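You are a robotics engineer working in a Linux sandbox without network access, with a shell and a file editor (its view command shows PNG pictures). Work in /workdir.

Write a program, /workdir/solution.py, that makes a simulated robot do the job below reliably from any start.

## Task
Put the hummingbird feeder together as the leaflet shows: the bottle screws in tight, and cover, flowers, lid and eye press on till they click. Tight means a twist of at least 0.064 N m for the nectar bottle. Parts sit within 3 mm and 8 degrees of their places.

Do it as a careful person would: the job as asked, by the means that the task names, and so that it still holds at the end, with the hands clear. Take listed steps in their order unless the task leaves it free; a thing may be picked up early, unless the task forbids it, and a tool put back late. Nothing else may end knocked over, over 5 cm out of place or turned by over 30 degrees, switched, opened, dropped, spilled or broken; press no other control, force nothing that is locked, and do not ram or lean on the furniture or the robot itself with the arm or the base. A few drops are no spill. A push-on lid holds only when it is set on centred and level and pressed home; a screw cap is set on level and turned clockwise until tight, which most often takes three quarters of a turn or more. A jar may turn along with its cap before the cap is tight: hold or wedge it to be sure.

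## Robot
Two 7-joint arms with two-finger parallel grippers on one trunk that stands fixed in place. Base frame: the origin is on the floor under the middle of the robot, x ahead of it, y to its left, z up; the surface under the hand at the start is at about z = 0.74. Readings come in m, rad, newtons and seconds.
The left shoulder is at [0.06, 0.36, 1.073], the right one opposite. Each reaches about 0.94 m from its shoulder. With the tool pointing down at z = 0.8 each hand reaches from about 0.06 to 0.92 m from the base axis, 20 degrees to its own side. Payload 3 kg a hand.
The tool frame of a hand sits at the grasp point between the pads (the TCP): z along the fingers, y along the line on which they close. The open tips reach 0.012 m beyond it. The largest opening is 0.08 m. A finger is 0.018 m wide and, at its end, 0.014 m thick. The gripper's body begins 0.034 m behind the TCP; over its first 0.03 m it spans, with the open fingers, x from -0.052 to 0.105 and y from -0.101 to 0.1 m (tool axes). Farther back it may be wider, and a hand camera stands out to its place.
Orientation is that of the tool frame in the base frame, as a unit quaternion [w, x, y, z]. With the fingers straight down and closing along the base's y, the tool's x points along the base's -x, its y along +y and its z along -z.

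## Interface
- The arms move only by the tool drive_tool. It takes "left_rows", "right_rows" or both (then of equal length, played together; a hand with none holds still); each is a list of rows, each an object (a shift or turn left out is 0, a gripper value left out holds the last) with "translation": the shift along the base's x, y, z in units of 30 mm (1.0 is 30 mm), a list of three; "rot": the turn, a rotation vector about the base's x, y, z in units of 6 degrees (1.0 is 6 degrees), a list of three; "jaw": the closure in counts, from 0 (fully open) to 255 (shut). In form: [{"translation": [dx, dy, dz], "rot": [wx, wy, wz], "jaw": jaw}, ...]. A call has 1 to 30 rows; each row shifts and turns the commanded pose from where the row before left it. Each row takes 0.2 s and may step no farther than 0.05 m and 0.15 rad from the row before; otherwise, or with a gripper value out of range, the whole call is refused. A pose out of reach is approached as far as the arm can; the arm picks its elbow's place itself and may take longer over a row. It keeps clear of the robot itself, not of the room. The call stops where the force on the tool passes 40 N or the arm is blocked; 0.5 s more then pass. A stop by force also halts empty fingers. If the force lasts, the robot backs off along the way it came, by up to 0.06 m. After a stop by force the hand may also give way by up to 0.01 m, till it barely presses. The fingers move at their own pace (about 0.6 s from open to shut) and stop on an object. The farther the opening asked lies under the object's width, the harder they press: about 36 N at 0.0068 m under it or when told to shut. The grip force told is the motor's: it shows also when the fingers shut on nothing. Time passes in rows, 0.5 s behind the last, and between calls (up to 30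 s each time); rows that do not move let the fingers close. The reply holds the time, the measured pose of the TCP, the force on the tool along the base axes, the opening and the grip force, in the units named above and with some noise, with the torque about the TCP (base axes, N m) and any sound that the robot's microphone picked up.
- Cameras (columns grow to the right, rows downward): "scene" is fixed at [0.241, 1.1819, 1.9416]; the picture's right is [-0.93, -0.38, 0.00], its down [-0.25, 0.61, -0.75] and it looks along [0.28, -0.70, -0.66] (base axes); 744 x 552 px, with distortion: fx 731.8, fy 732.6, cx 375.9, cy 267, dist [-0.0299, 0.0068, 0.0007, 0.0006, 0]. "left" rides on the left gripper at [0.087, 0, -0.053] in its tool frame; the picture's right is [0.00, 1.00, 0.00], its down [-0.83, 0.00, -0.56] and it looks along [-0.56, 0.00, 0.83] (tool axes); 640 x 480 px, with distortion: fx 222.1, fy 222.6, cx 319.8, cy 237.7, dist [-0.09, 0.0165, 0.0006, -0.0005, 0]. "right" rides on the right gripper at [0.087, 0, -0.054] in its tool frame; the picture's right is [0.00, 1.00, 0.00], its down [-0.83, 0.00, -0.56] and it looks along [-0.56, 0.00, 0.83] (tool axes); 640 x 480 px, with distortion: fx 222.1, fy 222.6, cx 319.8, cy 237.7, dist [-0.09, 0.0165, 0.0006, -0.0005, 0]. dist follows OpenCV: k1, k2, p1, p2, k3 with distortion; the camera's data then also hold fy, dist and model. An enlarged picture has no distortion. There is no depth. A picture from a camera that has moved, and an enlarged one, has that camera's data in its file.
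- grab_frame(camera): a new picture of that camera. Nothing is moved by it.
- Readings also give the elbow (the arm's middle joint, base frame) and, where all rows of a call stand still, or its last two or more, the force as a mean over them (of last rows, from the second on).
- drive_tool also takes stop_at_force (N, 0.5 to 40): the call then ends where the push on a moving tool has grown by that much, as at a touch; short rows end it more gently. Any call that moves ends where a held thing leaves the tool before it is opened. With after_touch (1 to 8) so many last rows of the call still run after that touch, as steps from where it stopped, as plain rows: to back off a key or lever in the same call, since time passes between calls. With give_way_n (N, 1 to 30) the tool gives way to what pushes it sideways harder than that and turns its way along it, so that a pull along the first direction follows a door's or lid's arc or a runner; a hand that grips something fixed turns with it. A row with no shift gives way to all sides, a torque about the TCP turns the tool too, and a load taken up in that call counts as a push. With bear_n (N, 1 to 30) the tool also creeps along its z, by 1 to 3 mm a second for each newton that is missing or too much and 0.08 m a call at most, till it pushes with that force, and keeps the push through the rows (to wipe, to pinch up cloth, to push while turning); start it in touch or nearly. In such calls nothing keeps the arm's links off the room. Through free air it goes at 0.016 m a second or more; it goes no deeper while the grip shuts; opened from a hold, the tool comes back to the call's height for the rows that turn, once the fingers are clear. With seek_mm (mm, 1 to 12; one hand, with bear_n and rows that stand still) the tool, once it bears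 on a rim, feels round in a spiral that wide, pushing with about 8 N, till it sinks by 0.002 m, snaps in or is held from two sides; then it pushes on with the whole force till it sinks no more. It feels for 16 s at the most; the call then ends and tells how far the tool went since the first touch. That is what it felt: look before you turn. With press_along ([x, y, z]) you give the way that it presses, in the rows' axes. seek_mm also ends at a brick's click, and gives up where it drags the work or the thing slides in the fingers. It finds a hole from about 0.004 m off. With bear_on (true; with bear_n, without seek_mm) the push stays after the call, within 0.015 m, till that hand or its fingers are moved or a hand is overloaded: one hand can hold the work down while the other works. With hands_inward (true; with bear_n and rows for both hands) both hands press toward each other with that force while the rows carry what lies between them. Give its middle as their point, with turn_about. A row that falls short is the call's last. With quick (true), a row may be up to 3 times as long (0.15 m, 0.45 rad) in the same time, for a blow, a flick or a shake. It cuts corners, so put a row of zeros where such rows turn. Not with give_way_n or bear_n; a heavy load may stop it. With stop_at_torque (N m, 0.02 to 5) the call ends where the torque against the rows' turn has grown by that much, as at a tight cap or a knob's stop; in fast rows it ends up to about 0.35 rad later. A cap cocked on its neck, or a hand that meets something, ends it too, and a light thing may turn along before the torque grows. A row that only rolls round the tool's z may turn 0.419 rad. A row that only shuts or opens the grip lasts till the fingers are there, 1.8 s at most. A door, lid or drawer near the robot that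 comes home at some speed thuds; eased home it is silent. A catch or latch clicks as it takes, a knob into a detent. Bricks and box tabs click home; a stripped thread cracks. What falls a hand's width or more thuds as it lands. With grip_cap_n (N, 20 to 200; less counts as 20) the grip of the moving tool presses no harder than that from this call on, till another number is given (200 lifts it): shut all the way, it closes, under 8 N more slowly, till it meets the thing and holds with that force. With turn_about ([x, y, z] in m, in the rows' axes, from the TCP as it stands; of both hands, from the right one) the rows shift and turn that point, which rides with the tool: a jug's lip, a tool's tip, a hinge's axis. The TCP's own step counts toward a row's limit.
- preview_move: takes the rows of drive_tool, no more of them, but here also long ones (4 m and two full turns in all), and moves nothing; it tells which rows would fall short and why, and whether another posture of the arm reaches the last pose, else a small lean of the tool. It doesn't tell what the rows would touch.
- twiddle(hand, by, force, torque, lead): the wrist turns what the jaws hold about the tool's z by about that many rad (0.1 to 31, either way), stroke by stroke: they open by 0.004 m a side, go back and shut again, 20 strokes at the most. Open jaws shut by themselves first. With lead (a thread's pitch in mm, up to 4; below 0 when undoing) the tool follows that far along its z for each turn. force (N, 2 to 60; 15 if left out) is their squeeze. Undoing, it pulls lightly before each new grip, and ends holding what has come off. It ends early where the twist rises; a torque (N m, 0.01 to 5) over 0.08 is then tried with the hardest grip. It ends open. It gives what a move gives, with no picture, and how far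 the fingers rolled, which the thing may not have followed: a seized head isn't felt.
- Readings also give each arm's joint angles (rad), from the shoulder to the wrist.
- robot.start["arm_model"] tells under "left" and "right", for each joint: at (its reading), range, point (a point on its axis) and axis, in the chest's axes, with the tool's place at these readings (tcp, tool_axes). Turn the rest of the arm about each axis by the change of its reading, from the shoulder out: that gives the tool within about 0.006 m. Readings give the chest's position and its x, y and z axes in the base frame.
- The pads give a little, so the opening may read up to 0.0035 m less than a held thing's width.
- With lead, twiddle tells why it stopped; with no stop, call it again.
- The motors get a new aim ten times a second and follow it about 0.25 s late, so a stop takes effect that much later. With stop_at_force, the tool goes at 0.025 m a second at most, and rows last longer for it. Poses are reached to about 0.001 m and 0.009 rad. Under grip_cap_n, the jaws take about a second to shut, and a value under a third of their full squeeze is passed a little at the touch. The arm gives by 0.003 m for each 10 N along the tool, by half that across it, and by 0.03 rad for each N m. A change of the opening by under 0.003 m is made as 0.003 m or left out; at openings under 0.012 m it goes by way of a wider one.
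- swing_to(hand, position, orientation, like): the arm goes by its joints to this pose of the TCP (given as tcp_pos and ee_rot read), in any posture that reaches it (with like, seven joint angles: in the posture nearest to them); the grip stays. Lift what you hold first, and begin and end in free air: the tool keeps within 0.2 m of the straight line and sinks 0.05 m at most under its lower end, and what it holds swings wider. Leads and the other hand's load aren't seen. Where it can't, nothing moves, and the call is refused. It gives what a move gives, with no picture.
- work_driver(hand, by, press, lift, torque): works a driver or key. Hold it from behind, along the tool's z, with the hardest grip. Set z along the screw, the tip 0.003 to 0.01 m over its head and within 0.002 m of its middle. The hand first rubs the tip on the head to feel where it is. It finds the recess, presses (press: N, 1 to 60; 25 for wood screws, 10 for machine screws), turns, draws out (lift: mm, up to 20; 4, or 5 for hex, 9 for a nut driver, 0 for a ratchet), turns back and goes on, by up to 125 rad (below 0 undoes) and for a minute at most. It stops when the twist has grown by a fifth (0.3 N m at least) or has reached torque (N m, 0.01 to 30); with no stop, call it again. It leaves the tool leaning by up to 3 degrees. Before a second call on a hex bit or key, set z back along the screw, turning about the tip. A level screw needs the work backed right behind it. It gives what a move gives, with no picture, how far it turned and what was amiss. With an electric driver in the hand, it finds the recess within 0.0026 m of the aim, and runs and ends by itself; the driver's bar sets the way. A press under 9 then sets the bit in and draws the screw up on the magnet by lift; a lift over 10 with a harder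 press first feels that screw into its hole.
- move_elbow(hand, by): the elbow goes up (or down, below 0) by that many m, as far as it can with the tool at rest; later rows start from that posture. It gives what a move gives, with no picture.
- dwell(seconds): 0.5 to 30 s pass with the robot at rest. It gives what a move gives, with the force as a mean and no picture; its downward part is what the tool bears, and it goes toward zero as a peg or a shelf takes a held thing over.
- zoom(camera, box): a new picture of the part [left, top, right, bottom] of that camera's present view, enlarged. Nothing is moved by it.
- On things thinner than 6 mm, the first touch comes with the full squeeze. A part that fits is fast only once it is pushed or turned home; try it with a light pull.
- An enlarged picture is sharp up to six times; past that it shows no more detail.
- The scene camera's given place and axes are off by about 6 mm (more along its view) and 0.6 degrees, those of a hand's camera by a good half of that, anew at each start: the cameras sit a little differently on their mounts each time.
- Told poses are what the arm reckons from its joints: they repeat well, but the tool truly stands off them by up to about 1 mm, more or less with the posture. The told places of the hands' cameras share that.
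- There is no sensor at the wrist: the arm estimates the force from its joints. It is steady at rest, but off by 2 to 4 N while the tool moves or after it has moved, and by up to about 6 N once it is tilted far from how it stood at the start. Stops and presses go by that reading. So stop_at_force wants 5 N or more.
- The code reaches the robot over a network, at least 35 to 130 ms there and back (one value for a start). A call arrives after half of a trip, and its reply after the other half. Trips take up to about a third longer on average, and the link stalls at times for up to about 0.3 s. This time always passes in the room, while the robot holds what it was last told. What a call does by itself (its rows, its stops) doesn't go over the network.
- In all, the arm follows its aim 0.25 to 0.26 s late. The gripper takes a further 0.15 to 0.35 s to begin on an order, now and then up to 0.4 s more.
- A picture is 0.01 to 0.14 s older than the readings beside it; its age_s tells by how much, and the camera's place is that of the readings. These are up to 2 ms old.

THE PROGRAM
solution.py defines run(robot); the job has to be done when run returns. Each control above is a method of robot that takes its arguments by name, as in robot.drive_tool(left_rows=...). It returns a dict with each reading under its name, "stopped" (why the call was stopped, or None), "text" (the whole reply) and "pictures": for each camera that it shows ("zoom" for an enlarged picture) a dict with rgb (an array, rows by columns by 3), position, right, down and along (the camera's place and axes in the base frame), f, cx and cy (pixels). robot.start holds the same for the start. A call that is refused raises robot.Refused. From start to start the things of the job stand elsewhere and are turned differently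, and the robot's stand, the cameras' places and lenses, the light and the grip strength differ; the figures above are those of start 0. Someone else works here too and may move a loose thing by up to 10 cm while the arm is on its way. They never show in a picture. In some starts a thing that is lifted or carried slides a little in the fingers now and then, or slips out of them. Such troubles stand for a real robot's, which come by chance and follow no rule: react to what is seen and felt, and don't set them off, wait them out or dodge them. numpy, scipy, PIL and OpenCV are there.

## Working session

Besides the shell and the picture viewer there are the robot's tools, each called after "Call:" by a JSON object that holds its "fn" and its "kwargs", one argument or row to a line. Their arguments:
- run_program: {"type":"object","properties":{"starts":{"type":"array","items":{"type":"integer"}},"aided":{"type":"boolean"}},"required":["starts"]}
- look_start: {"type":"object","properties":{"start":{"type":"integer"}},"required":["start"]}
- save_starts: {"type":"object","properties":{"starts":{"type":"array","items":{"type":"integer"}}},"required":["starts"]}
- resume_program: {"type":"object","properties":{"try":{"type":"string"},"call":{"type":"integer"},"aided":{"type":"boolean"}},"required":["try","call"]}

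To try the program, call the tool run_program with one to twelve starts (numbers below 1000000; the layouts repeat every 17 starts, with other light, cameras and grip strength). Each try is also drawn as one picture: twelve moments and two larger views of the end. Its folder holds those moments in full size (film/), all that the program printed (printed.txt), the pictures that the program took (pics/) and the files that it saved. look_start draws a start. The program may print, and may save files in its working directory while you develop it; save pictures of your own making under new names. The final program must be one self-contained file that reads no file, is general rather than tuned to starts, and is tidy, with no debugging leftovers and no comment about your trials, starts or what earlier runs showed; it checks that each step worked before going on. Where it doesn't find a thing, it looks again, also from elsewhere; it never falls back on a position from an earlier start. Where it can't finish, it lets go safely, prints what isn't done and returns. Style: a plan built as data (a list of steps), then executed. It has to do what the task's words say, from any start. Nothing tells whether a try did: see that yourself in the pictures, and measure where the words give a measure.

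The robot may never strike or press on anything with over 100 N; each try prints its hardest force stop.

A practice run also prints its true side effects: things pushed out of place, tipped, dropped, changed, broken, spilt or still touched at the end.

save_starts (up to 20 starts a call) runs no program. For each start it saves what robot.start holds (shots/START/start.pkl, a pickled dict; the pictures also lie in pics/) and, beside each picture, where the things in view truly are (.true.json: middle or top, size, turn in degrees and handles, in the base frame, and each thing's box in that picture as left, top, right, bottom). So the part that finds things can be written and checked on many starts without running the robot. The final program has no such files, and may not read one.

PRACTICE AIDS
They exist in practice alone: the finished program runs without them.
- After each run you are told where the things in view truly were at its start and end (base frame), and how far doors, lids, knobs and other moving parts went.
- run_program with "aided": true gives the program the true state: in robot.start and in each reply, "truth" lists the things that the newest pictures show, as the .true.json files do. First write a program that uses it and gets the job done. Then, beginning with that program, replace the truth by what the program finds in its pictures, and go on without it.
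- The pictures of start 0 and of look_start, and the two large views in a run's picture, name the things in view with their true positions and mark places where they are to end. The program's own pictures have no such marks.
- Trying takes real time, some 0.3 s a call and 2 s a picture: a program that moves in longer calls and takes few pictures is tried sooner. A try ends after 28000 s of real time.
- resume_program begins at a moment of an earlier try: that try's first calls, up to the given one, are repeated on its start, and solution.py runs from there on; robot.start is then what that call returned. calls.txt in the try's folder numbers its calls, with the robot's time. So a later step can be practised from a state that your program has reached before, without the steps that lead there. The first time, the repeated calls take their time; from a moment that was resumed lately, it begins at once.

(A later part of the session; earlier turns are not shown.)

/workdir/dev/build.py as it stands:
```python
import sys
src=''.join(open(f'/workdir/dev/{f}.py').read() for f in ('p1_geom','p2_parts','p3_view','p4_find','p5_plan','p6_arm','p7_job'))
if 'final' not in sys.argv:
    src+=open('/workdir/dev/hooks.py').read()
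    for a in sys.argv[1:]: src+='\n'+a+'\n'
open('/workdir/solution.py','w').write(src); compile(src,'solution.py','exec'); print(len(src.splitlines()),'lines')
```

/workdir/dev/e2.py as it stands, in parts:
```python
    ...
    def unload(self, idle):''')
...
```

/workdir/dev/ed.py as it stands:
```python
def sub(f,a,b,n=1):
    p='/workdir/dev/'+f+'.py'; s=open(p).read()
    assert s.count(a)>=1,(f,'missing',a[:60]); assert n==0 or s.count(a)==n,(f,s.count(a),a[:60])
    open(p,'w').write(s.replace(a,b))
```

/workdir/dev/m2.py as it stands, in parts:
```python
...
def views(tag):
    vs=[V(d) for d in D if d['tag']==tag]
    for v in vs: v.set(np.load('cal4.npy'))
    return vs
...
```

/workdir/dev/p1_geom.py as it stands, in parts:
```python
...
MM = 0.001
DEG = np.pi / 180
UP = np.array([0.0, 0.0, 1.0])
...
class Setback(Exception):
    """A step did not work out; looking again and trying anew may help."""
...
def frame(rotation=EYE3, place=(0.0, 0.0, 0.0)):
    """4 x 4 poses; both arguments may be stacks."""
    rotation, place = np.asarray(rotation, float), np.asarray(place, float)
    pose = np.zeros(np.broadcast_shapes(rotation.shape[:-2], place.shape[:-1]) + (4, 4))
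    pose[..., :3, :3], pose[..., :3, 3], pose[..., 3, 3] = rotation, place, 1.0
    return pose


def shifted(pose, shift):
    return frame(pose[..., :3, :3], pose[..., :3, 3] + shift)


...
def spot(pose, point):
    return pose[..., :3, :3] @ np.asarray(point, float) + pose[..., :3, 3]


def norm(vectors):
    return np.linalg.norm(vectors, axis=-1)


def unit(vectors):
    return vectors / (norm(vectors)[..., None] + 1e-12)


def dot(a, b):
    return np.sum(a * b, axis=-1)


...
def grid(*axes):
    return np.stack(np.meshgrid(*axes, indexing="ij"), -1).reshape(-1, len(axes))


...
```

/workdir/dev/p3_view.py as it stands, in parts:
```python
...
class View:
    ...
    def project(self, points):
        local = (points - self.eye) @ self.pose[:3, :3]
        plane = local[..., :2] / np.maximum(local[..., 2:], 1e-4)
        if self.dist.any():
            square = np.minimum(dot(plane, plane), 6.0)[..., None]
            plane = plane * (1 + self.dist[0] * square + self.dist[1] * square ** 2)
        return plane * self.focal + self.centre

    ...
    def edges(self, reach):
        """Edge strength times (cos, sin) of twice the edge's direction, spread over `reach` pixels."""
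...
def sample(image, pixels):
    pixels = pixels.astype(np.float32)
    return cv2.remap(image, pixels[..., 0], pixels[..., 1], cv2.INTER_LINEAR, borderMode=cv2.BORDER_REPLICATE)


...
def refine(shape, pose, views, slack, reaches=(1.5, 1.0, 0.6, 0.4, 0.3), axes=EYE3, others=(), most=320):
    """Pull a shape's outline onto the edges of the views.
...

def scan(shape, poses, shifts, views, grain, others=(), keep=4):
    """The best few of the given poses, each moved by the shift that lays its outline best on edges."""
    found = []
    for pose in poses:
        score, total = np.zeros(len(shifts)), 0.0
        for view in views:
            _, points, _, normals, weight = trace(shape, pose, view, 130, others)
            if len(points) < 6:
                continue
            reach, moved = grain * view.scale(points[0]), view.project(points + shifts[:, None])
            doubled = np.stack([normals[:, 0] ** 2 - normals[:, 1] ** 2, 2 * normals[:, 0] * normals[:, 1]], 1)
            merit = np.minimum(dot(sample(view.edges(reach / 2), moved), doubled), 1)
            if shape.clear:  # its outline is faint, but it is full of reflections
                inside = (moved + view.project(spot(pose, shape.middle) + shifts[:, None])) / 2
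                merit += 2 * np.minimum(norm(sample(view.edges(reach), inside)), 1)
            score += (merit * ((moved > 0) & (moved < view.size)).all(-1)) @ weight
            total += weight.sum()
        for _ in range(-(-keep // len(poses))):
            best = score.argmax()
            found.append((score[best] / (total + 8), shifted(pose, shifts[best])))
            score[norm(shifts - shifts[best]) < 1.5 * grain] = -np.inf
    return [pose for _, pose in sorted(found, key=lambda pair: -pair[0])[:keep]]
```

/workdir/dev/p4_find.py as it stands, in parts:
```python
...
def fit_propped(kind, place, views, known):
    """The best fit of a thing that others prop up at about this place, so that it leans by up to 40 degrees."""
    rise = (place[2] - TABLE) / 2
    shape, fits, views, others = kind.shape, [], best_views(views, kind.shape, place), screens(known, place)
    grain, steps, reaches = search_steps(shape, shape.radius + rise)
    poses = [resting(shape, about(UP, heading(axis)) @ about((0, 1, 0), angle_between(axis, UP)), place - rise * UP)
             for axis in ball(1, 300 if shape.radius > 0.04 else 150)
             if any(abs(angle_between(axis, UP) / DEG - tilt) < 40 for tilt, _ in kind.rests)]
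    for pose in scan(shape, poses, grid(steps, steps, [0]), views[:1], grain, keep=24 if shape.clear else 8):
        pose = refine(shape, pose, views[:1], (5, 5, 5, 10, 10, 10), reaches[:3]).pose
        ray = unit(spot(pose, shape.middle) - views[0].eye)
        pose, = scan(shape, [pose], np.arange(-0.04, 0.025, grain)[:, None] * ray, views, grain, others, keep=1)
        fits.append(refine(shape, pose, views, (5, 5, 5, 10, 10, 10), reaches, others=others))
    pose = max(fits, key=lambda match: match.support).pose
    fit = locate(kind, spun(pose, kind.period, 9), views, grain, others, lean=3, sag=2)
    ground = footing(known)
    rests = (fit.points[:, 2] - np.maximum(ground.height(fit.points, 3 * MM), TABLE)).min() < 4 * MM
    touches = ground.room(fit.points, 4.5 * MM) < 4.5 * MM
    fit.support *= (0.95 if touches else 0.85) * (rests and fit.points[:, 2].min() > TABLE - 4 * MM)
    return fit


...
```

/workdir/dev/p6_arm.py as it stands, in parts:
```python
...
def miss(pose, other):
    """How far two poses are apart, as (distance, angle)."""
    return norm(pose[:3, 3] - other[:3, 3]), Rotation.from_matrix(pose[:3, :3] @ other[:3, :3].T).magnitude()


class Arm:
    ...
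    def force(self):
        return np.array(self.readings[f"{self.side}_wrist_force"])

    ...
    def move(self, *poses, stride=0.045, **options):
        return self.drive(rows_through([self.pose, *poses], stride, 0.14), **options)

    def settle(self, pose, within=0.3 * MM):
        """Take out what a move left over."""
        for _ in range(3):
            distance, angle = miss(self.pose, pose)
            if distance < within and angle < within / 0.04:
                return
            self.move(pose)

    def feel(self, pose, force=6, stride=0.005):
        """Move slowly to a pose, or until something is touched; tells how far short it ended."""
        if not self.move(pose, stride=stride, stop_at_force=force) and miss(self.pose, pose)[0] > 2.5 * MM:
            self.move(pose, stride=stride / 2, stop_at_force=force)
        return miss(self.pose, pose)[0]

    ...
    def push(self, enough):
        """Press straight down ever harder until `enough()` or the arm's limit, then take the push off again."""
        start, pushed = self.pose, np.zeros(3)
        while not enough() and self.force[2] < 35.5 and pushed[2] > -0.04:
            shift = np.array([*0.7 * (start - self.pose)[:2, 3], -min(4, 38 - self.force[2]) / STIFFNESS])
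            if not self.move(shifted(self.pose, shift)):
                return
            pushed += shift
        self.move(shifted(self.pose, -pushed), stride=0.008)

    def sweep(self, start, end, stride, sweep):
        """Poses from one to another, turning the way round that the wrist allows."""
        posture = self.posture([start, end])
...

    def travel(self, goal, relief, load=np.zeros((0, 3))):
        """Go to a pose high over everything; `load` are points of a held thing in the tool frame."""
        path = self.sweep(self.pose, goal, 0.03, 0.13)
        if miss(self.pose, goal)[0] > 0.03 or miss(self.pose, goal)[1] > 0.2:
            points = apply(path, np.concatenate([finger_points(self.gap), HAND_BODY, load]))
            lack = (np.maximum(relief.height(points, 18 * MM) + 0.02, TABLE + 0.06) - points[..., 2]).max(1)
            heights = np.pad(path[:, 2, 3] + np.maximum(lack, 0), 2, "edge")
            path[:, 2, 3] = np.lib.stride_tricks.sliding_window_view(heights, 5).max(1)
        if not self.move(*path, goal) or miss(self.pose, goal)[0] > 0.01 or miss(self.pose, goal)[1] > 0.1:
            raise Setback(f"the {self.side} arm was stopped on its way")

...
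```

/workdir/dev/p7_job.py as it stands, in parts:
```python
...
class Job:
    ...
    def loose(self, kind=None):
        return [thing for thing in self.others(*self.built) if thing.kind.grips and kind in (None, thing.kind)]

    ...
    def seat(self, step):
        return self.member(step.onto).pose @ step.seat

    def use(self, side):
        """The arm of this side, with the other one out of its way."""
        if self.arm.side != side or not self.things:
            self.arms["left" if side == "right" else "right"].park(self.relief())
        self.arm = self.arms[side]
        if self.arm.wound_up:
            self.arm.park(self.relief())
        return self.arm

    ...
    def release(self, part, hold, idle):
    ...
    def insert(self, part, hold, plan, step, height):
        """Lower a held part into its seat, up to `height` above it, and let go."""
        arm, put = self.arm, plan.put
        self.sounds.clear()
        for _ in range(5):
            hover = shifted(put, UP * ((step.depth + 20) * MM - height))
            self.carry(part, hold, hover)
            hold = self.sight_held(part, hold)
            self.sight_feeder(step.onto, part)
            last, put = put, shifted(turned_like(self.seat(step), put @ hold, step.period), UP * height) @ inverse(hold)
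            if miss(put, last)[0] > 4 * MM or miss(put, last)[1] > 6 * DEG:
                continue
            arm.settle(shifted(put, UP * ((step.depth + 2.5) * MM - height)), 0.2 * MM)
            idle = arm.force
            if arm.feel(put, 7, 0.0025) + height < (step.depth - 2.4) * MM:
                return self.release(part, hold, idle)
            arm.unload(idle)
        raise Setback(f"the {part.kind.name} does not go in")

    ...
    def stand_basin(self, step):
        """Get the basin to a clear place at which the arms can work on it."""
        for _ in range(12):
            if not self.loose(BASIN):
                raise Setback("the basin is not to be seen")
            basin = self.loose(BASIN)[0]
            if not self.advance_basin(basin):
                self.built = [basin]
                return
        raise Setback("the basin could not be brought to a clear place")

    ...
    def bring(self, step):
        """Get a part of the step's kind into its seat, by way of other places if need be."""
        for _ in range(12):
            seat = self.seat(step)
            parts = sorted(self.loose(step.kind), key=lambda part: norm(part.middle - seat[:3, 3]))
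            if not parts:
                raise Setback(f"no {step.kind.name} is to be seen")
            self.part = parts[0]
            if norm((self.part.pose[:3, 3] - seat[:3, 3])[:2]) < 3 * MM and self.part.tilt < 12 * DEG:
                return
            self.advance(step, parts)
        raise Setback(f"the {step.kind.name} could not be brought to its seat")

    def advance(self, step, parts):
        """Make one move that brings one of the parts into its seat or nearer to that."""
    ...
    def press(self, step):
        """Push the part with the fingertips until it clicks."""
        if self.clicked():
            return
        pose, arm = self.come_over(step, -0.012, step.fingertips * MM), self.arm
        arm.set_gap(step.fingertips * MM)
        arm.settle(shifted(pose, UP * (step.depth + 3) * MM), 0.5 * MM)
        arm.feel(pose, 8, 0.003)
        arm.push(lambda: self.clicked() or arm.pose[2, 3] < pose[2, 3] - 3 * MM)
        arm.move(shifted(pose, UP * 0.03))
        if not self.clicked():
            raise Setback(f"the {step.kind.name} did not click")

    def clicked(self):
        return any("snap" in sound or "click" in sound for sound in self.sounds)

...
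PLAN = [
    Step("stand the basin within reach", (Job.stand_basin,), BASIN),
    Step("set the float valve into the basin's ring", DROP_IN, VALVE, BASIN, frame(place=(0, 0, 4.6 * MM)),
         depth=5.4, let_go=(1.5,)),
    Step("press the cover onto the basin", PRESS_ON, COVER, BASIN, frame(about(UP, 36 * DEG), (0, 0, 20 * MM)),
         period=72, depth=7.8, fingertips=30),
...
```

```bash
cd /workdir/dev; cp bak/p3_tint.py p3_view.py; cat > /tmp/e.py <<'EOF'
from ed import sub
sub('p3_view','''def scan(shape, poses, shifts, views, grain, others=(), keep=4):
    """The best few of the given poses, each moved by the shift that lays its outline best on edges."""
''','''def scan(shape, poses, shifts, views, grain, others=(), keep=4, cluttered=False):
    """The best few of the given poses, each moved by the shift that lays its outline best on edges.

    A clear thing has a faint outline, so its tint counts too or, in `cluttered` places, its reflections.
    """
''')
sub('p3_view','''            if shape.clear:
                out = normals * reach * np.sign(dot(normals, pixels - view.project(spot(pose, shape.middle))))[:, None]
''','''            middle = spot(pose, shape.middle)
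            if shape.clear and cluttered:
                inside = (moved + view.project(middle + shifts[:, None])) / 2
                merit += 2 * np.minimum(norm(sample(view.edges(reach), inside)), 1)
            elif shape.clear:
                out = normals * reach * np.sign(dot(normals, pixels - view.project(middle)))[:, None]
''')
s=open('/workdir/dev/p4_find.py').read()
a=s.index('    for pose in scan(shape, poses, grid(steps, steps, [0]), views[:1]'); b=s.index('    pose = max(fits, key=lambda match: match.support).pose')
s=s[:a]+'''    depths, loose = np.arange(-0.04, 0.025, grain)[:, None], (5, 5, 5, 10, 10, 10)
    for pose in scan(shape, poses, grid(steps, steps, [0]), views[:1], grain, (), 24 if shape.clear else 8, True):
        pose = refine(shape, pose, views[:1], loose, reaches[:3]).pose
        ray = unit(spot(pose, shape.middle) - views[0].eye)
        for start in scan(shape, [pose], depths * ray, views, grain, others, 1 + 2 * shape.clear, True):
            fits.append(refine(shape, start, views, loose, reaches, others=others))
'''+s[b:]
open('/workdir/dev/p4_find.py','w').write(s)

sub('p6_arm','''    def travel(self, goal, relief, load=np.zeros((0, 3))):
        """Go to a pose high over everything; `load` are points of a held thing in the tool frame."""
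        path = self.sweep(self.pose, goal, 0.03, 0.13)
''','''    def travel(self, goal, relief, load=np.zeros((0, 3))):
        """Go to a pose high over everything; gently with a `load`, the points of a held thing in the tool frame."""
        pace = 0.6 if len(load) else 1.0
        path = self.sweep(self.pose, goal, 0.03 * pace, 0.13 * pace)
''')
sub('p6_arm','''        if not self.move(*path, goal) or miss(self.pose, goal)[0] > 0.01 or miss(self.pose, goal)[1] > 0.1:
''','''        through = self.move(*path, goal, stride=0.045 * pace)
        if not through or miss(self.pose, goal)[0] > 0.01 or miss(self.pose, goal)[1] > 0.1:
''')
sub('p6_arm','''        """Press straight down ever harder until `enough()` or the arm's limit, then take the push off again."""
''','''        """Press straight down ever harder until `enough()` or the arm's limit, then take the push off again.

        Tells whether it came to that limit.
        """
''')
sub('p6_arm','''            if not self.move(shifted(self.pose, shift)):
                return
            pushed += shift
        self.move(shifted(self.pose, -pushed), stride=0.008)
''','''            if not self.move(shifted(self.pose, shift)):
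                return True
            pushed += shift
        hardest = self.force[2]
        self.move(shifted(self.pose, -pushed), stride=0.008)
        return hardest >= 35.5
''')
sub('p7_job','''        arm.push(lambda: self.clicked() or arm.pose[2, 3] < pose[2, 3] - 3 * MM)
        arm.move(shifted(pose, UP * 0.03))
        if not self.clicked():
''','''        unyielding = arm.push(lambda: self.clicked() or arm.pose[2, 3] < pose[2, 3] - 3 * MM)
        was_home = unyielding and arm.pose[2, 3] < pose[2, 3] + 1.5 * MM
        arm.move(shifted(pose, UP * 0.03))
        if not (self.clicked() or was_home):
''')
sub('p7_job','''            arm.settle(shifted(put, UP * ((step.depth + 2.5) * MM - height)), 0.2 * MM)
            idle = arm.force
            if arm.feel(put, 7, 0.0025) + height < (step.depth - 2.4) * MM:
                return self.release(part, hold, idle)
            arm.unload(idle)
''','''            entry, idle = shifted(put, UP * ((step.depth + 2.5) * MM - height)), arm.force
            if arm.feel(entry, 8) < 3 * MM:
                arm.settle(entry, 0.2 * MM)
                idle = arm.force
                if arm.feel(put, 7, 0.0025) + height < (step.depth - 2.4) * MM:
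                    return self.release(part, hold, idle)
            arm.unload(idle)
''')
sub('p7_job','''            if norm((self.part.pose[:3, 3] - seat[:3, 3])[:2]) < 3 * MM and self.part.tilt < 12 * DEG:
                return
            self.advance(step, parts)
''','''            if self.is_in_seat(self.part, step):
                return
            self.advance(step, [part for part in parts if not any(
                self.is_in_seat(part, other) for other in PLAN if other.kind is step.kind)])
''')
sub('p7_job','''    def use(self, side):''','''    def is_in_seat(self, part, step):
        return norm((part.pose - self.seat(step))[:2, 3]) < 3 * MM and part.tilt < 12 * DEG

    def use(self, side):''')
EOF
PYTHONPATH=. python /tmp/e.py; python k6.py a > /tmp/a.txt 2>&1 & python k6.py b > /tmp/b.txt 2>&1; wait; cat /tmp/a.txt /tmp/b.txt
```

```text
0 old 0.76 rank 0 [('0.76', 0, 0)] 2s
1 old 0.69 rank 0 [('0.69', 0, 0)] 2s
19 old 0.78 rank 0 [('0.78', 0, 0)] 2s
20 old 0.75 rank 0 [('0.75', 0, 0)] 2s
21 old 0.61 rank 0 [('0.61', 0, 0)] 2s
22 old 0.77 rank 0 [('0.77', 0, 0)] 2s
23 old 0.70 rank 0 [('0.69', 0, 0)] 1s
24 old 0.62 rank 1 [('0.62', 1, 0)] 2s
25 old 0.74 rank 1 [('0.75', 0, 0)] 11s
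26 old 0.72 rank 0 [('0.71', 0, 0)] 2s
27 old 0.66 rank 0 [('0.66', 0, 0)] 2s
28 old 0.60 rank 0 [('0.61', 0, 0)] 2s
29 old 0.74 rank 0 [('0.75', 0, 0)] 2s
30 old 0.66 rank 0 [('0.66', 0, 0)] 2s
31 old 0.61 rank 0 [('0.61', 0, 0)] 2s
32 old 0.70 rank 0 [('0.69', 0, 0)] 2s
33 old 0.68 rank 0 [('0.67', 0, 0)] 2s
905 [('0.53', 1, 80)] 73s
906 [] 43s
907 [] 55s
0.68>0.68 0.64>0.74 0.68>0.75 0.62>0.46!023_start38 0.45>0.65 0.67>0.68 0.58>0.68 0.58>0.71 0.64>0.78 0.46>0.64 0.67>0.67 0.60>0.62 0.61>0.69 0.62>0.74 0.67>0.70 0.56>0.63 0.56>0.54 0.55>0.59!025_start35 0.63>0.60 0.65>0.74 0.68>0.76 0.65>0.74 0.32>0.50 0.36>0.55 0.38>0.57 0.37>0.56 0.62>0.71 0.55>0.49 0.62>0.63 0.61>0.59 0.71>0.70 0.73>0.73 0.71>0.70 0.63>0.62 0.61>0.61 0.66>0.65 0.62>0.61 0.76>0.76 0.50>0.50 0.70>0.71 0.67>0.66 0.65>0.65 0.62>0.63 0.67>0.65 0.56>0.57
```

```bash
cd /workdir; grep -A8 "held thing left" runs/024_start42/log.txt | cut -c1-330 | head -12; ./lg 030_start54 690 1190 150 | grep -E "take|DROP|##|truth|!" 
```

```text
[ 523.9]    ! drive_tool right the held thing left the tool; the commanded p heard None p (0.5679 -0.0454 0.8642) F (-0.4 0.7 -1.7) gap 0.027
[ 523.9] ## setback: the right arm was stopped on its way
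[ 527.1] survey
[ 563.9]   found [('leafle', '(0.982 0.025)', 0, 0.83), ('basin', '(0.704 0.059)', 0, 0.8), ('float ', '(0.704 0.059)', 0, 0.87), ('cover', '(0.704 0.059)', 0, 0.8), ('flower', '(0.687 0.020)', 0, 0.93), ('flower', '(0.736 0.030)', 0, 0.92), ('flower', '(0.742 0.080)', 0, 0.89), ('flower', '(0.696 0.101)', 0, 0.9), ('flower', '(
[ 563.9] take bottle at (0.530 -0.046 0.766) tilt 90 right score 8.4 tilts (27 -63) w=0.052000000000000005 goal (0.704 0.059 0.785) 0
[ 577.8]    #58 locate bottle n=1 sup=0.60 d=(-1.4 -0.2 -0.5) at=(0.5297 -0.0467 0.7657) tilt=89.8 yaw=72
[ 577.8]    #59 locate bottle n=68 sup=0.60 d=(-68.8 -57.1 -0.6) at=(0.5297 -0.0467 0.7657) tilt=89.7 yaw=79
[ 584.4]    feel short=0.3 (0.2 0.1 -0.1) F (-0.9 0.7 -1.3)
[ 586.1]    hold (84.8 0.0 46.8) gap 0.0505
[ 700.6]    DEV DROP bottle (0.804 -0.189 0.889)
[ 701.7] ## setback: the bottle slipped out of the fingers
[ 757.2]   truth [('(0.757 -0.141 0.766)', 90)]
[ 757.2] take bottle at (0.756 -0.141 0.766) tilt 90 right score 7.6 tilts (27 -63) w=0.052000000000000005 goal (0.689 -0.034 0.784) 0
[ 906.4] ## done: screw the bottle in tight
[ 906.4] take lid at (0.579 0.106 0.751) tilt 0 right score 9.6 tilts (9 9) w=0.0536 goal (0.689 -0.036 0.886) 0
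[ 925.6]    ! drive_tool right  heard thud p (0.6768 -0.0225 0.9411) F (-3.4 3.8 2.5) gap 0.0643
[ 925.6]    DEV DROP lid (0.677 -0.022 0.941)
[ 926.7] ## setback: the lid slipped out of the fingers
[ 971.9]   truth [('(0.555 0.105 0.751)', 180)]
[ 971.9] take lid at (0.555 0.106 0.751) tilt 179 right score 7.3 tilts (-27 63) w=0.0536 goal (0.567 0.133 0.767) 90
[1001.5] take lid at (0.576 0.126 0.767) tilt 91 right score 8.1 tilts (28 -63) w=0.0536 goal (0.688 -0.036 0.886) 0
[1051.0]    ! drive_tool right  heard snap p (0.6889 -0.0363 0.9208) F (-3.2 -2.3 17.4) gap 0.0202
[1052.9] ## done: press the lid onto the bottle
[1059.6] take hanging eye at (0.595 -0.226 0.747) tilt 98 left score 6.8 tilts (44 -54) w=0.015 goal (0.689 -0.036 0.905) 0
[1077.8]    ! drive_tool left  heard thud p (0.6381 -0.1463 0.9021) F (-1.7 0.0 -1.7) gap 0.0257
[1077.8]    DEV DROP eye (0.638 -0.146 0.902)
[1079.0] ## setback: the hanging eye slipped out of the fingers
[1127.6]   truth [('(0.596 -0.211 0.747)', 101)]
[1136.5] take hanging eye at (0.596 -0.211 0.748) tilt 100 left score 5.2 tilts (19 -81) w=0.015 goal (0.689 -0.036 0.902) 0
[1175.9]    ! drive_tool left the force on the tool changed by as much as w heard None p (0.6902 -0.0354 0.9655) F (0.4 0.8 0.8) gap 0.0
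[1180.8]    ! drive_tool left  heard snap p (0.6899 -0.0357 0.9635) F (0.3 1.0 20.7) gap 0.0
[1182.6] ## done: press the eye into the lid
```

```bash
cd /workdir/dev; cat > /tmp/e.py <<'EOF'
from ed import sub
s=open('/workdir/dev/p7_job.py').read()
a=s.index('        for _ in range(12):\n            seat = self.seat(step)'); b=s.index('        raise Setback(f"the {step.kind.name} could not be brought to its seat")')
s=s[:a]+'''        siblings = [other for other in PLAN if other.kind is step.kind and other is not step]
        for _ in range(12):
            parts = [part for part in self.loose(step.kind) if not any(self.is_in_seat(part, s) for s in siblings)]
            if not parts:
                raise Setback(f"no {step.kind.name} is to be seen")
            parts.sort(key=lambda part: norm(part.middle - self.seat(step)[:3, 3]))
            self.part = parts[0]
            if self.is_in_seat(self.part, step):
                return
            self.advance(step, parts)
'''+s[b:]
open('/workdir/dev/p7_job.py','w').write(s)
EOF
PYTHONPATH=. python /tmp/e.py; python build.py 'ATTEMPTS=4' "DROPS.update(basin=1,flower=1,bottle=1,lid=1,eye=1)"
```

```text
2079 lines
```

Call:
{"fn": "run_program", "kwargs": {
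  "starts": [68,69,73,75,76,78],
  "aided": true
}}

```text
start 68: the program ran to its end; ended at 1449 s after 811 calls; force stops 0; side effects: none; picture: runs/031_start68/film.png
truly, at the start (base frame, m): feeder basin middle [0.74, 0.09, 0.754], turned -90.0 degrees; float valve middle [0.874, 0.33, 0.751], turned -119.0 degrees; feeder cover middle [0.736, 0.262, 0.757], turned -174.0 degrees; feeder flower middle [0.546, -0.083, 0.752], turned 72.0 degrees; feeder flower middle [0.769, -0.175, 0.752], turned 87.0 degrees; feeder flower middle [0.617, 0.002, 0.752], turned 42.0 degrees; feeder flower middle [0.869, -0.028, 0.752], turned 28.0 degrees; feeder flower middle [0.802, -0.207, 0.752], turned 61.0 degrees; nectar bottle middle [0.758, -0.346, 0.766], turned -48.0 degrees; bottle lid middle [0.57, 0.353, 0.751], turned 38.0 degrees; hanging eye middle [0.681, -0.05, 0.747], turned -111.0 degrees; parts board middle [0.651, -0.146, 0.751], turned -100.0 degrees; parts board middle [0.82, -0.125, 0.751], turned -90.0 degrees
truly, at the end (base frame, m): feeder basin middle [0.605, 0.119, 0.754], turned -117.0 degrees; float valve middle [0.604, 0.12, 0.755], turned -63.0 degrees; feeder cover middle [0.605, 0.119, 0.777], turned 170.0 degrees; feeder flower middle [0.635, 0.089, 0.775], turned -171.0 degrees; feeder flower middle [0.643, 0.138, 0.775], turned 117.0 degrees; feeder flower middle [0.562, 0.127, 0.775], turned -27.0 degrees; feeder flower middle [0.599, 0.162, 0.775], turned -28.0 degrees; feeder flower middle [0.585, 0.081, 0.775], turned 116.0 degrees; nectar bottle middle [0.744, -0.151, 0.772], turned 15.0 degrees; bottle lid middle [0.57, 0.353, 0.751], turned 38.0 degrees; hanging eye middle [0.681, -0.05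, 0.747], turned -111.0 degrees
[144] setback: the basin slipped out of the fingers
[298] setback: the flower is not where it was
[472] setback: the flower slipped out of the fingers
[910] setback: the bottle slipped out of the fingers
[977] setback: the bottle is not where it was
[1182] setback: no bottle is to be seen
[1415] setback: no bottle is to be seen
[1415] NOT done: screw the bottle in tight
[1415] NOT done: press the lid onto the bottle
[1415] NOT done: press the eye into the lid
MB 1383 real 2575 cpu 1195 sim 1448.6

start 69: the program ran to its end; ended at 831 s after 516 calls; force stops 0; side effects: none; picture: runs/031_start69/film.png
truly, at the start (base frame, m): feeder basin middle [0.767, -0.004, 0.754], turned -89.0 degrees; float valve middle [0.608, 0.242, 0.751], turned -70.0 degrees; feeder cover middle [0.774, 0.233, 0.757], turned -5.0 degrees; feeder flower middle [0.757, -0.241, 0.752], turned -13.0 degrees; feeder flower middle [0.633, -0.025, 0.752], turned 101.0 degrees; feeder flower middle [0.626, -0.432, 0.75], turned 173.0 degrees; feeder flower middle [0.828, 0.128, 0.752], turned 137.0 degrees; feeder flower middle [0.555, -0.046, 0.752], turned 129.0 degrees; nectar bottle middle [0.855, -0.079, 0.766], turned 100.0 degrees; bottle lid middle [0.578, 0.093, 0.751], turned -34.0 degrees; hanging eye middle [0.859, -0.314, 0.747], turned -70.0 degrees; parts board middle [0.632, -0.278, 0.751], turned -91.0 degrees; parts board middle [0.893, -0.216, 0.751], turned -79.0 degrees
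truly, at the end (base frame, m): feeder basin middle [0.709, 0.069, 0.754], turned -90.0 degrees; float valve middle [0.709, 0.07, 0.755], turned -101.0 degrees; feeder cover middle [0.709, 0.069, 0.777], turned -18.0 degrees; feeder flower middle [0.709, 0.026, 0.775], turned -144.0 degrees; feeder flower middle [0.734, 0.104, 0.775], turned 144.0 degrees; feeder flower middle [0.668, 0.055, 0.775], turned 73.0 degrees; feeder flower middle [0.741, 0.135, 0.752], turned 177.0 degrees; feeder flower middle [0.683, 0.104, 0.775], turned 143.0 degrees; nectar bottle middle [0.734, -0.222, 0.765], turned -137.0 degrees; bottle lid middle [0.578, 0.093, 0.751], turned -34.0 degrees; hanging eye middle [0.859, -0.314, 0.747], turned -70.0 degrees; parts board middle [0.632, -0.278, 0.751], turned -91.0 degrees
[73] setback: the bottle slipped out of the fingers
[156] setback: the basin slipped out of the fingers
[311] setback: the flower slipped out of the fingers
[597] setback: no arm reaches the flower
[658] setback: no arm reaches the flower
[726] setback: no arm reaches the flower
[797] setback: no arm reaches the flower
[797] NOT done: press flower 5 into the cover
[797] NOT done: screw the bottle in tight
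[797] NOT done: press the lid onto the bottle
[797] NOT done: press the eye into the lid
MB 407 real 1414 cpu 493 sim 831.2

start 73: the program ran to its end; ended at 1083 s after 695 calls; force stops 0; side effects: none; picture: runs/031_start73/film.png
truly, at the start (base frame, m): feeder basin middle [0.785, 0.071, 0.754], turned -114.0 degrees; float valve middle [0.891, 0.3, 0.751], turned 109.0 degrees; feeder cover middle [0.795, 0.383, 0.757], turned 92.0 degrees; feeder flower middle [0.579, 0.237, 0.752], turned 40.0 degrees; feeder flower middle [0.614, 0.037, 0.752], turned 120.0 degrees; feeder flower middle [0.515, -0.252, 0.752], turned -118.0 degrees; feeder flower middle [0.554, 0.067, 0.752], turned 32.0 degrees; feeder flower middle [0.566, -0.003, 0.752], turned 153.0 degrees; nectar bottle middle [0.76, -0.314, 0.765], turned -117.0 degrees; bottle lid middle [0.635, 0.375, 0.751], turned -61.0 degrees; hanging eye middle [0.7, -0.286, 0.747], turned -86.0 degrees; parts board middle [0.635, -0.172, 0.751], turned -92.0 degrees; parts board middle [0.82, -0.125, 0.751], turned -90.0 degrees
truly, at the end (base frame, m): feeder basin middle [0.678, 0.142, 0.754], turned -177.0 degrees; float valve middle [0.678, 0.143, 0.755], turned -158.0 degrees; feeder cover middle [0.678, 0.142, 0.777], turned 39.0 degrees; feeder flower middle [0.712, 0.169, 0.775], turned -16.0 degrees; feeder flower middle [0.663, 0.182, 0.775], turned 128.0 degrees; feeder flower middle [0.714, 0.119, 0.775], turned -88.0 degrees; feeder flower middle [0.635, 0.14, 0.775], turned -16.0 degrees; feeder flower middle [0.667, 0.101, 0.775], turned 129.0 degrees; nectar bottle middle [0.732, -0.156, 0.773], turned -87.0 degrees; bottle lid middle [0.635, 0.375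, 0.751], turned -61.0 degrees; hanging eye middle [0.684, -0.283, 0.747], turned -77.0 degrees
[182] setback: the flower slipped out of the fingers
[458] setback: the flower is not where it was
[527] setback: the flower slipped out of the fingers
[694] setback: the bottle slipped out of the fingers
[779] setback: the bottle slipped out of the fingers
[858] setback: the bottle is not where it was
[1049] setback: no bottle is to be seen
[1049] NOT done: screw the bottle in tight
[1049] NOT done: press the lid onto the bottle
[1049] NOT done: press the eye into the lid
MB 1281 real 1669 cpu 528 sim 1082.7

start 75: the program ran to its end; ended at 977 s after 720 calls; force stops 0; side effects: none; picture: runs/031_start75/film.png
truly, at the start (base frame, m): feeder basin middle [0.728, 0.246, 0.754], turned -2.0 degrees; float valve middle [0.636, 0.103, 0.751], turned 18.0 degrees; feeder cover middle [0.784, 0.429, 0.757], turned 17.0 degrees; feeder flower middle [0.744, -0.047, 0.752], turned -149.0 degrees; feeder flower middle [0.579, -0.141, 0.752], turned 21.0 degrees; feeder flower middle [0.657, -0.219, 0.75], turned 70.0 degrees; feeder flower middle [0.562, 0.032, 0.752], turned -52.0 degrees; feeder flower middle [0.586, 0.141, 0.752], turned 122.0 degrees; nectar bottle middle [0.802, -0.105, 0.766], turned 0.0 degrees; bottle lid middle [0.593, 0.479, 0.751], turned -23.0 degrees; hanging eye middle [0.83, 0.067, 0.747], turned 109.0 degrees; parts board middle [0.67, -0.055, 0.751], turned -90.0 degrees; parts board middle [0.82, -0.025, 0.751], turned -90.0 degrees
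truly, at the end (base frame, m): feeder basin middle [0.728, 0.239, 0.754], turned -51.0 degrees; float valve middle [0.729, 0.239, 0.755], turned -25.0 degrees; feeder cover middle [0.728, 0.239, 0.777], turned -51.0 degrees; feeder flower middle [0.755, 0.206, 0.775], turned -33.0 degrees; feeder flower middle [0.687, 0.25, 0.775], turned -33.0 degrees; feeder flower middle [0.705, 0.203, 0.775], turned 39.0 degrees; feeder flower middle [0.726, 0.282, 0.775], turned -104.0 degrees; feeder flower middle [0.768, 0.255, 0.775], turned -124.0 degrees; nectar bottle middle [0.728, 0.239, 0.836], turned -142.0 degrees; bottle lid middle [0.728, 0.239, 0.898], turned -37.0 degrees; hanging eye middle [0.728, 0.239, 0.925], turned -27.0 degrees
[141] setback: the flower slipped out of the fingers
[437] setback: the bottle slipped out of the fingers
[718] setback: the lid slipped out of the fingers
[822] setback: the hanging eye slipped out of the fingers
MB 367 real 1306 cpu 204 sim 977.0

start 76: the program ran to its end; ended at 1010 s after 609 calls; force stops 0; side effects: feeder bottle on the floor; picture: runs/031_start76/film.png
truly, at the start (base frame, m): feeder basin middle [0.818, -0.004, 0.754], turned -145.0 degrees; float valve middle [0.584, -0.015, 0.751], turned -136.0 degrees; feeder cover middle [0.827, 0.22, 0.757], turned -168.0 degrees; feeder flower middle [0.671, -0.433, 0.752], turned 105.0 degrees; feeder flower middle [0.562, -0.275, 0.752], turned -64.0 degrees; feeder flower middle [0.795, -0.439, 0.752], turned 24.0 degrees; feeder flower middle [0.771, -0.287, 0.752], turned -173.0 degrees; feeder flower middle [0.786, -0.37, 0.752], turned 168.0 degrees; nectar bottle middle [0.533, -0.116, 0.766], turned -103.0 degrees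; bottle lid middle [0.627, 0.196, 0.751], turned -100.0 degrees; hanging eye middle [0.812, -0.316, 0.747], turned 81.0 degrees; parts board middle [0.685, -0.236, 0.751], turned -97.0 degrees; parts board middle [0.82, -0.225, 0.751], turned -90.0 degrees
truly, at the end (base frame, m): feeder basin middle [0.687, 0.061, 0.754], turned -157.0 degrees; float valve middle [0.687, 0.062, 0.755], turned -106.0 degrees; feeder cover middle [0.687, 0.061, 0.777], turned -85.0 degrees; feeder flower middle [0.659, 0.093, 0.775], turned 149.0 degrees; feeder flower middle [0.691, 0.018, 0.775], turned -67.0 degrees; feeder flower middle [0.648, 0.044, 0.775], turned 77.0 degrees; feeder flower middle [0.729, 0.052, 0.775], turned -140.0 degrees; feeder flower middle [0.709, 0.098, 0.775], turned 150.0 degrees; nectar bottle middle [0.383, -0.36, 0.026], turned -69.0 degrees; bottle lid middle [0.627, 0.196, 0.751], turned -100.0 degrees; hanging eye middle [0.812, -0.316, 0.747], turned 81.0 degrees; parts board middle [0.685, -0.236, 0.751], turned -97.0 degrees
[64] setback: the basin is not where it was
[253] setback: the flower slipped out of the fingers
[747] setback: the bottle slipped out of the fingers
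[838] setback: the bottle is not where it was
[925] setback: the bottle is not where it was
[1002] setback: the bottle is not where it was
[1002] NOT done: screw the bottle in tight
[1002] NOT done: press the lid onto the bottle
[1002] NOT done: press the eye into the lid
MB 728 real 1368 cpu 337 sim 1009.6

start 78: the program ran to its end; ended at 1084 s after 625 calls; force stops 0; side effects: feeder bottle on the floor; picture: runs/031_start78/film.png
truly, at the start (base frame, m): feeder basin middle [0.74, 0.058, 0.754], turned -116.0 degrees; float valve middle [0.618, 0.228, 0.751], turned -26.0 degrees; feeder cover middle [0.796, 0.295, 0.757], turned 72.0 degrees; feeder flower middle [0.55, -0.331, 0.752], turned 13.0 degrees; feeder flower middle [0.73, -0.376, 0.752], turned -101.0 degrees; feeder flower middle [0.608, -0.405, 0.752], turned 175.0 degrees; feeder flower middle [0.565, 0.1, 0.752], turned 112.0 degrees; feeder flower middle [0.563, -0.219, 0.752], turned 167.0 degrees; nectar bottle middle [0.84, -0.324, 0.766], turned -149.0 degrees; bottle lid middle [0.562, -0.044, 0.751], turned -120.0 degrees; hanging eye middle [0.609, -0.137, 0.747], turned -8.0 degrees; parts board middle [0.67, -0.24, 0.751], turned -95.0 degrees; parts board middle [0.82, -0.225, 0.751], turned -90.0 degrees
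truly, at the end (base frame, m): feeder basin middle [0.676, 0.032, 0.754], turned -145.0 degrees; float valve middle [0.675, 0.032, 0.755], turned -39.0 degrees; feeder cover middle [0.676, 0.032, 0.777], turned -1.0 degrees; feeder flower middle [0.64, 0.007, 0.775], turned 17.0 degrees; feeder flower middle [0.688, -0.01, 0.775], turned -56.0 degrees; feeder flower middle [0.719, 0.031, 0.775], turned 146.0 degrees; feeder flower middle [0.69, 0.072, 0.775], turned 89.0 degrees; feeder flower middle [0.642, 0.058, 0.775], turned 161.0 degrees; nectar bottle middle [0.623, -0.788, 0.026], turned -56.0 degrees; bottle lid middle [0.562, -0.044, 0.751], turned -120.0 degrees; hanging eye middle [0.609, -0.137, 0.747], turned -8.0 degrees; parts board middle [0.67, -0.24, 0.751], turned -95.0 degrees
[189] setback: the flower slipped out of the fingers
[538] setback: the bottle slipped out of the fingers
[631] setback: the fingers did not get the bottle
[831] setback: no bottle is to be seen
[1049] setback: no bottle is to be seen
[1049] NOT done: screw the bottle in tight
[1049] NOT done: press the lid onto the bottle
[1049] NOT done: press the eye into the lid
MB 1474 real 1932 cpu 803 sim 1083.6
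```

```bash
cd /workdir; for s in 68 73 76 78; do echo == $s; awk '/take bottle/{f=1} f' runs/031_start$s/log.txt | grep -E "take bottle|hold|DROP|##|truth|found|held thing|locate bottle|missing" | sed -E "s/\('basin'[^]]*\), \('bottle/('bottle/" | cut -c1-150 | head -19; done
```

```text
== 68
[ 893.5] take bottle at (0.758 -0.345 0.766) tilt 90 right score 8.5 tilts (27 -63) w=0.052000000000000005 goal (0.604 0.120 0.785) 0
[ 896.7]    #69 locate bottle n=1 sup=0.58 d=(-0.4 0.1 -0.4) at=(0.7575 -0.3456 0.7659) tilt=89.9 yaw=96
[ 896.7]    #70 locate bottle n=68 sup=0.59 d=(-19.5 -42.8 -0.3) at=(0.7575 -0.3455 0.7659) tilt=89.9 yaw=95
[ 905.2]    hold (90.5 -0.0 53.5) gap 0.0512
[ 909.0]    DEV DROP bottle (0.672 -0.114 0.892)
[ 910.1] ## setback: the bottle slipped out of the fingers
[ 957.8]   found [('bottle', '(0.745 -0.148)', 87, 0.61)]
[ 957.8]   truth [('(0.744 -0.151 0.772)', 77)]
[ 957.8] take bottle at (0.745 -0.148 0.766) tilt 87 left score 7.8 tilts (-34 54) w=0.052000000000000005 goal (0.604 0.120 0.785) 0
[ 977.4]    #71 locate bottle n=1 sup=0.27 d=(-1.1 2.0 -4.0) at=(0.7437 -0.1462 0.7654) tilt=85.3 yaw=103
[ 977.4]    #72 locate bottle n=68 sup=0.25 d=(-55.7 -14.5 89.9) at=(0.7467 -0.1624 0.7981) tilt=179.9 yaw=-180
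[ 977.4] ## setback: the bottle is not where it was
[1027.4]    missing 1 ['bottle']
[1103.2]    missing 1 ['bottle']
[1182.2]    missing 1 ['hanging eye']
[1182.2]    missing 1 ['bottle']
[1182.2]   found [('basin', '(0.604 0.120)', 0, 0.78)]
[1182.2]   truth [('(0.744 -0.151 0.772)', 77)]
[1182.2] ## setback: no bottle is to be seen
== 73
[ 676.0] take bottle at (0.759 -0.315 0.766) tilt 89 right score 8.2 tilts (26 -63) w=0.052000000000000005 goal (0.678 0.143 0.785) 0
[ 679.9]    #65 locate bottle n=1 sup=0.62 d=(0.7 0.4 -1.7) at=(0.7602 -0.3141 0.7642) tilt=89.8 yaw=84
[ 679.9]    #66 locate bottle n=68 sup=0.62 d=(-5.5 -25.5 -1.4) at=(0.7601 -0.3142 0.7646) tilt=90.0 yaw=10
[ 689.0]    hold (71.1 0.0 43.1) gap 0.05
[ 692.6]    DEV DROP bottle (0.715 -0.127 0.868)
[ 693.6] ## setback: the bottle slipped out of the fingers
[ 747.1]   found [('bottle', '(0.737 -0.166)', 75, 0.64)]
[ 747.1]   truth [('(0.737 -0.166 0.773)', 75)]
[ 765.0] take bottle at (0.737 -0.166 0.772) tilt 75 right score 9.2 tilts (39 -36) w=0.052000000000000005 goal (0.678 0.142 0.785) 0
[ 769.2]    #67 locate bottle n=1 sup=0.64 d=(0.6 -0.6 0.5) at=(0.7379 -0.1659 0.7726) tilt=75.7 yaw=147
[ 769.2]    #68 locate bottle n=68 sup=0.45 d=(-17.4 -42.0 0.0) at=(0.7381 -0.1655 0.7658) tilt=90.2 yaw=-49
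[ 777.6]    hold (68.1 0.0 90.7) gap 0.0513
[ 778.8]    ! drive_tool right the held thing left the tool; the commanded p heard None p (0.6996 -0.1212 0.8543) F (-0.2 -2.1 -1.0) gap 0.0269
[ 778.8] ## setback: the bottle slipped out of the fingers
[ 824.6]   found [('bottle', '(0.733 -0.158)', 90, 0.53)]
[ 824.6]   truth [('(0.732 -0.156 0.773)', 73)]
[ 824.6] take bottle at (0.733 -0.158 0.766) tilt 90 left score 8.0 tilts (-32 63) w=0.052000000000000005 goal (0.679 0.143 0.785) 0
[ 858.4]    #69 locate bottle n=1 sup=0.22 d=(1.1 2.1 -0.1) at=(0.7332 -0.1565 0.7656) tilt=90.5 yaw=-43
[ 858.4]    #70 locate bottle n=68 sup=0.24 d=(-105.3 3.8 -0.1) at=(0.7430 -0.1532 0.7659) tilt=90.0 yaw=-2
== 76
[ 729.6] take bottle at (0.534 -0.116 0.766) tilt 90 right score 8.9 tilts (45 -45) w=0.052000000000000005 goal (0.686 0.059 0.785) 0
[ 734.4]    #73 locate bottle n=1 sup=0.70 d=(-0.2 -0.1 -0.6) at=(0.5336 -0.1161 0.7657) tilt=89.8 yaw=64
[ 734.4]    #74 locate bottle n=68 sup=0.69 d=(-71.1 -56.3 -0.5) at=(0.5335 -0.1161 0.7657) tilt=89.8 yaw=76
[ 742.5]    hold (79.0 -0.0 81.2) gap 0.0515
[ 746.1]    DEV DROP bottle (0.619 0.001 0.901)
[ 747.2] ## setback: the bottle slipped out of the fingers
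[ 800.3]   found [('bottle', '(0.797 -0.219)', 90, 0.64)]
[ 800.3]   truth [('(0.383 -0.360 0.026)', 90)]
[ 834.5] take bottle at (0.797 -0.219 0.788) tilt 90 right score 8.9 tilts (-36 54) w=0.052000000000000005 goal (0.688 0.062 0.785) 0
[ 838.3]    #75 locate bottle n=1 sup=0.23 d=(-7.1 3.3 2.2) at=(0.7909 -0.2158 0.7890) tilt=90.9 yaw=93
[ 838.3]    #76 locate bottle n=68 sup=0.27 d=(-89.1 57.5 -0.8) at=(0.7853 -0.2159 0.7870) tilt=89.8 yaw=-70
[ 838.3] ## setback: the bottle is not where it was
[ 891.9]   found [('bottle', '(0.655 0.131)', 7, 0.45)]
[ 891.9]   truth [('(0.383 -0.360 0.026)', 90)]
[ 891.9] take bottle at (0.655 0.131 0.796) tilt 7 left score 10.0 tilts (2 9) w=0.052000000000000005 goal (0.687 0.062 0.784) 0
[ 925.3]    #77 locate bottle n=1 sup=0.31 d=(-5.5 -6.6 -0.1) at=(0.6488 0.1247 0.7961) tilt=7.5 yaw=162
[ 925.3]    #78 locate bottle n=68 sup=0.40 d=(-109.7 7.5 0.7) at=(0.6586 0.1247 0.7657) tilt=91.0 yaw=156
[ 925.3] ## setback: the bottle is not where it was
[ 964.1]   found [('bottle', '(0.689 -0.181)', 91, 0.5)]
== 78
[ 515.2] take bottle at (0.841 -0.324 0.766) tilt 90 right score 4.6 tilts (-20 81) w=0.052000000000000005 goal (0.676 0.031 0.785) 0
[ 527.2]    #57 locate bottle n=1 sup=0.66 d=(0.5 -0.4 0.4) at=(0.8411 -0.3247 0.7663) tilt=90.1 yaw=-112
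[ 527.2]    #58 locate bottle n=68 sup=0.66 d=(-106.6 -30.4 0.4) at=(0.8411 -0.3247 0.7663) tilt=90.1 yaw=-142
[ 534.2]    hold (-50.1 -0.0 11.6) gap 0.05
[ 537.2]    DEV DROP bottle (0.797 -0.242 0.836)
[ 538.3] ## setback: the bottle slipped out of the fingers
[ 584.8]   found [('bottle', '(0.676 0.032)', 0, 0.47)]
[ 584.8]   truth [('(0.623 -0.788 0.026)', 90)]
[ 631.3] ## setback: the fingers did not get the bottle
[ 675.4]    missing 1 ['bottle']
[ 753.2]    missing 1 ['bottle']
[ 830.9]    missing 1 ['bottle']
[ 830.9]   found [('basin', '(0.675 0.032)', 0, 0.79)]
[ 830.9]   truth [('(0.623 -0.788 0.026)', 90)]
[ 830.9] ## setback: no bottle is to be seen
[ 895.1]    missing 1 ['bottle']
[ 972.2]    missing 1 ['bottle']
[1049.2]    missing 1 ['bottle']
[1049.2]   found [('basin', '(0.675 0.031)', 0, 0.79)]
```

```bash
cd /workdir; ./lg 031_start69 305 660 420 | grep -E "DROP|##|truth|found|take|preview" | cut -c1-400 | head -16
```

```text
[ 309.8]    DEV DROP flower (0.803 0.123 0.827)
[ 310.9] ## setback: the flower slipped out of the fingers
[ 358.4]   found [('basin', '(0.708 0.070)', 0, 0.82), ('flower', '(0.627 -0.433)', 52, 0.9), ('flower', '(0.722 -0.301)', 180, 0.81), ('flower', '(0.633 -0.024)', 1, 0.75), ('flower', '(0.554 -0.046)', 1, 0.73), ('flower', '(0.741 0.136)', 92, 0.67)]
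[ 358.4]   truth [('(0.722 -0.301 0.752)', 180), ('(0.633 -0.025 0.752)', 0), ('(0.626 -0.432 0.750)', 54), ('(0.741 0.134 0.752)', 90), ('(0.555 -0.046 0.752)', 0)]
[ 358.4] take flower at (0.633 -0.024 0.748) tilt 1 left score 8.9 tilts (1 -0) w=0.023 goal (0.733 0.105 0.763) 0
[ 423.4] ## done: press flower 1 into the cover
[ 423.4] take flower at (0.554 -0.046 0.748) tilt 1 left score 8.8 tilts (-1 0) w=0.023 goal (0.683 0.106 0.764) 0
[ 462.0] ## done: press flower 2 into the cover
[ 468.5] take flower at (0.627 -0.433 0.750) tilt 52 right score 7.4 tilts (25 -27) w=0.023 goal (0.668 0.057 0.763) 0
[ 514.7] ## done: press flower 3 into the cover
[ 514.7] take flower at (0.722 -0.301 0.752) tilt 180 right score 8.7 tilts (-27 49) w=0.008 goal (0.590 -0.083 0.756) 104
[ 546.8] take flower at (0.591 -0.091 0.753) tilt 91 right score 6.0 tilts (-20 72) w=0.023 goal (0.708 0.025 0.769) 0
[ 597.1] ## done: press flower 4 into the cover
[ 597.1] ## setback: no arm reaches the flower
[ 658.3]   found [('basin', '(0.709 0.070)', 0, 0.82), ('flower', '(0.734 0.105)', 0, 0.75), ('flower', '(0.683 0.105)', 0, 0.73), ('flower', '(0.668 0.056)', 0, 0.9), ('flower', '(0.709 0.027)', 0, 0.81), ('flower', '(0.741 0.136)', 90, 0.71)]
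[ 658.3]   truth [('(0.709 0.026 0.775)', 0), ('(0.734 0.104 0.775)', 0), ('(0.668 0.055 0.775)', 0), ('(0.741 0.135 0.752)', 90), ('(0.683 0.104 0.775)', 0)]
```

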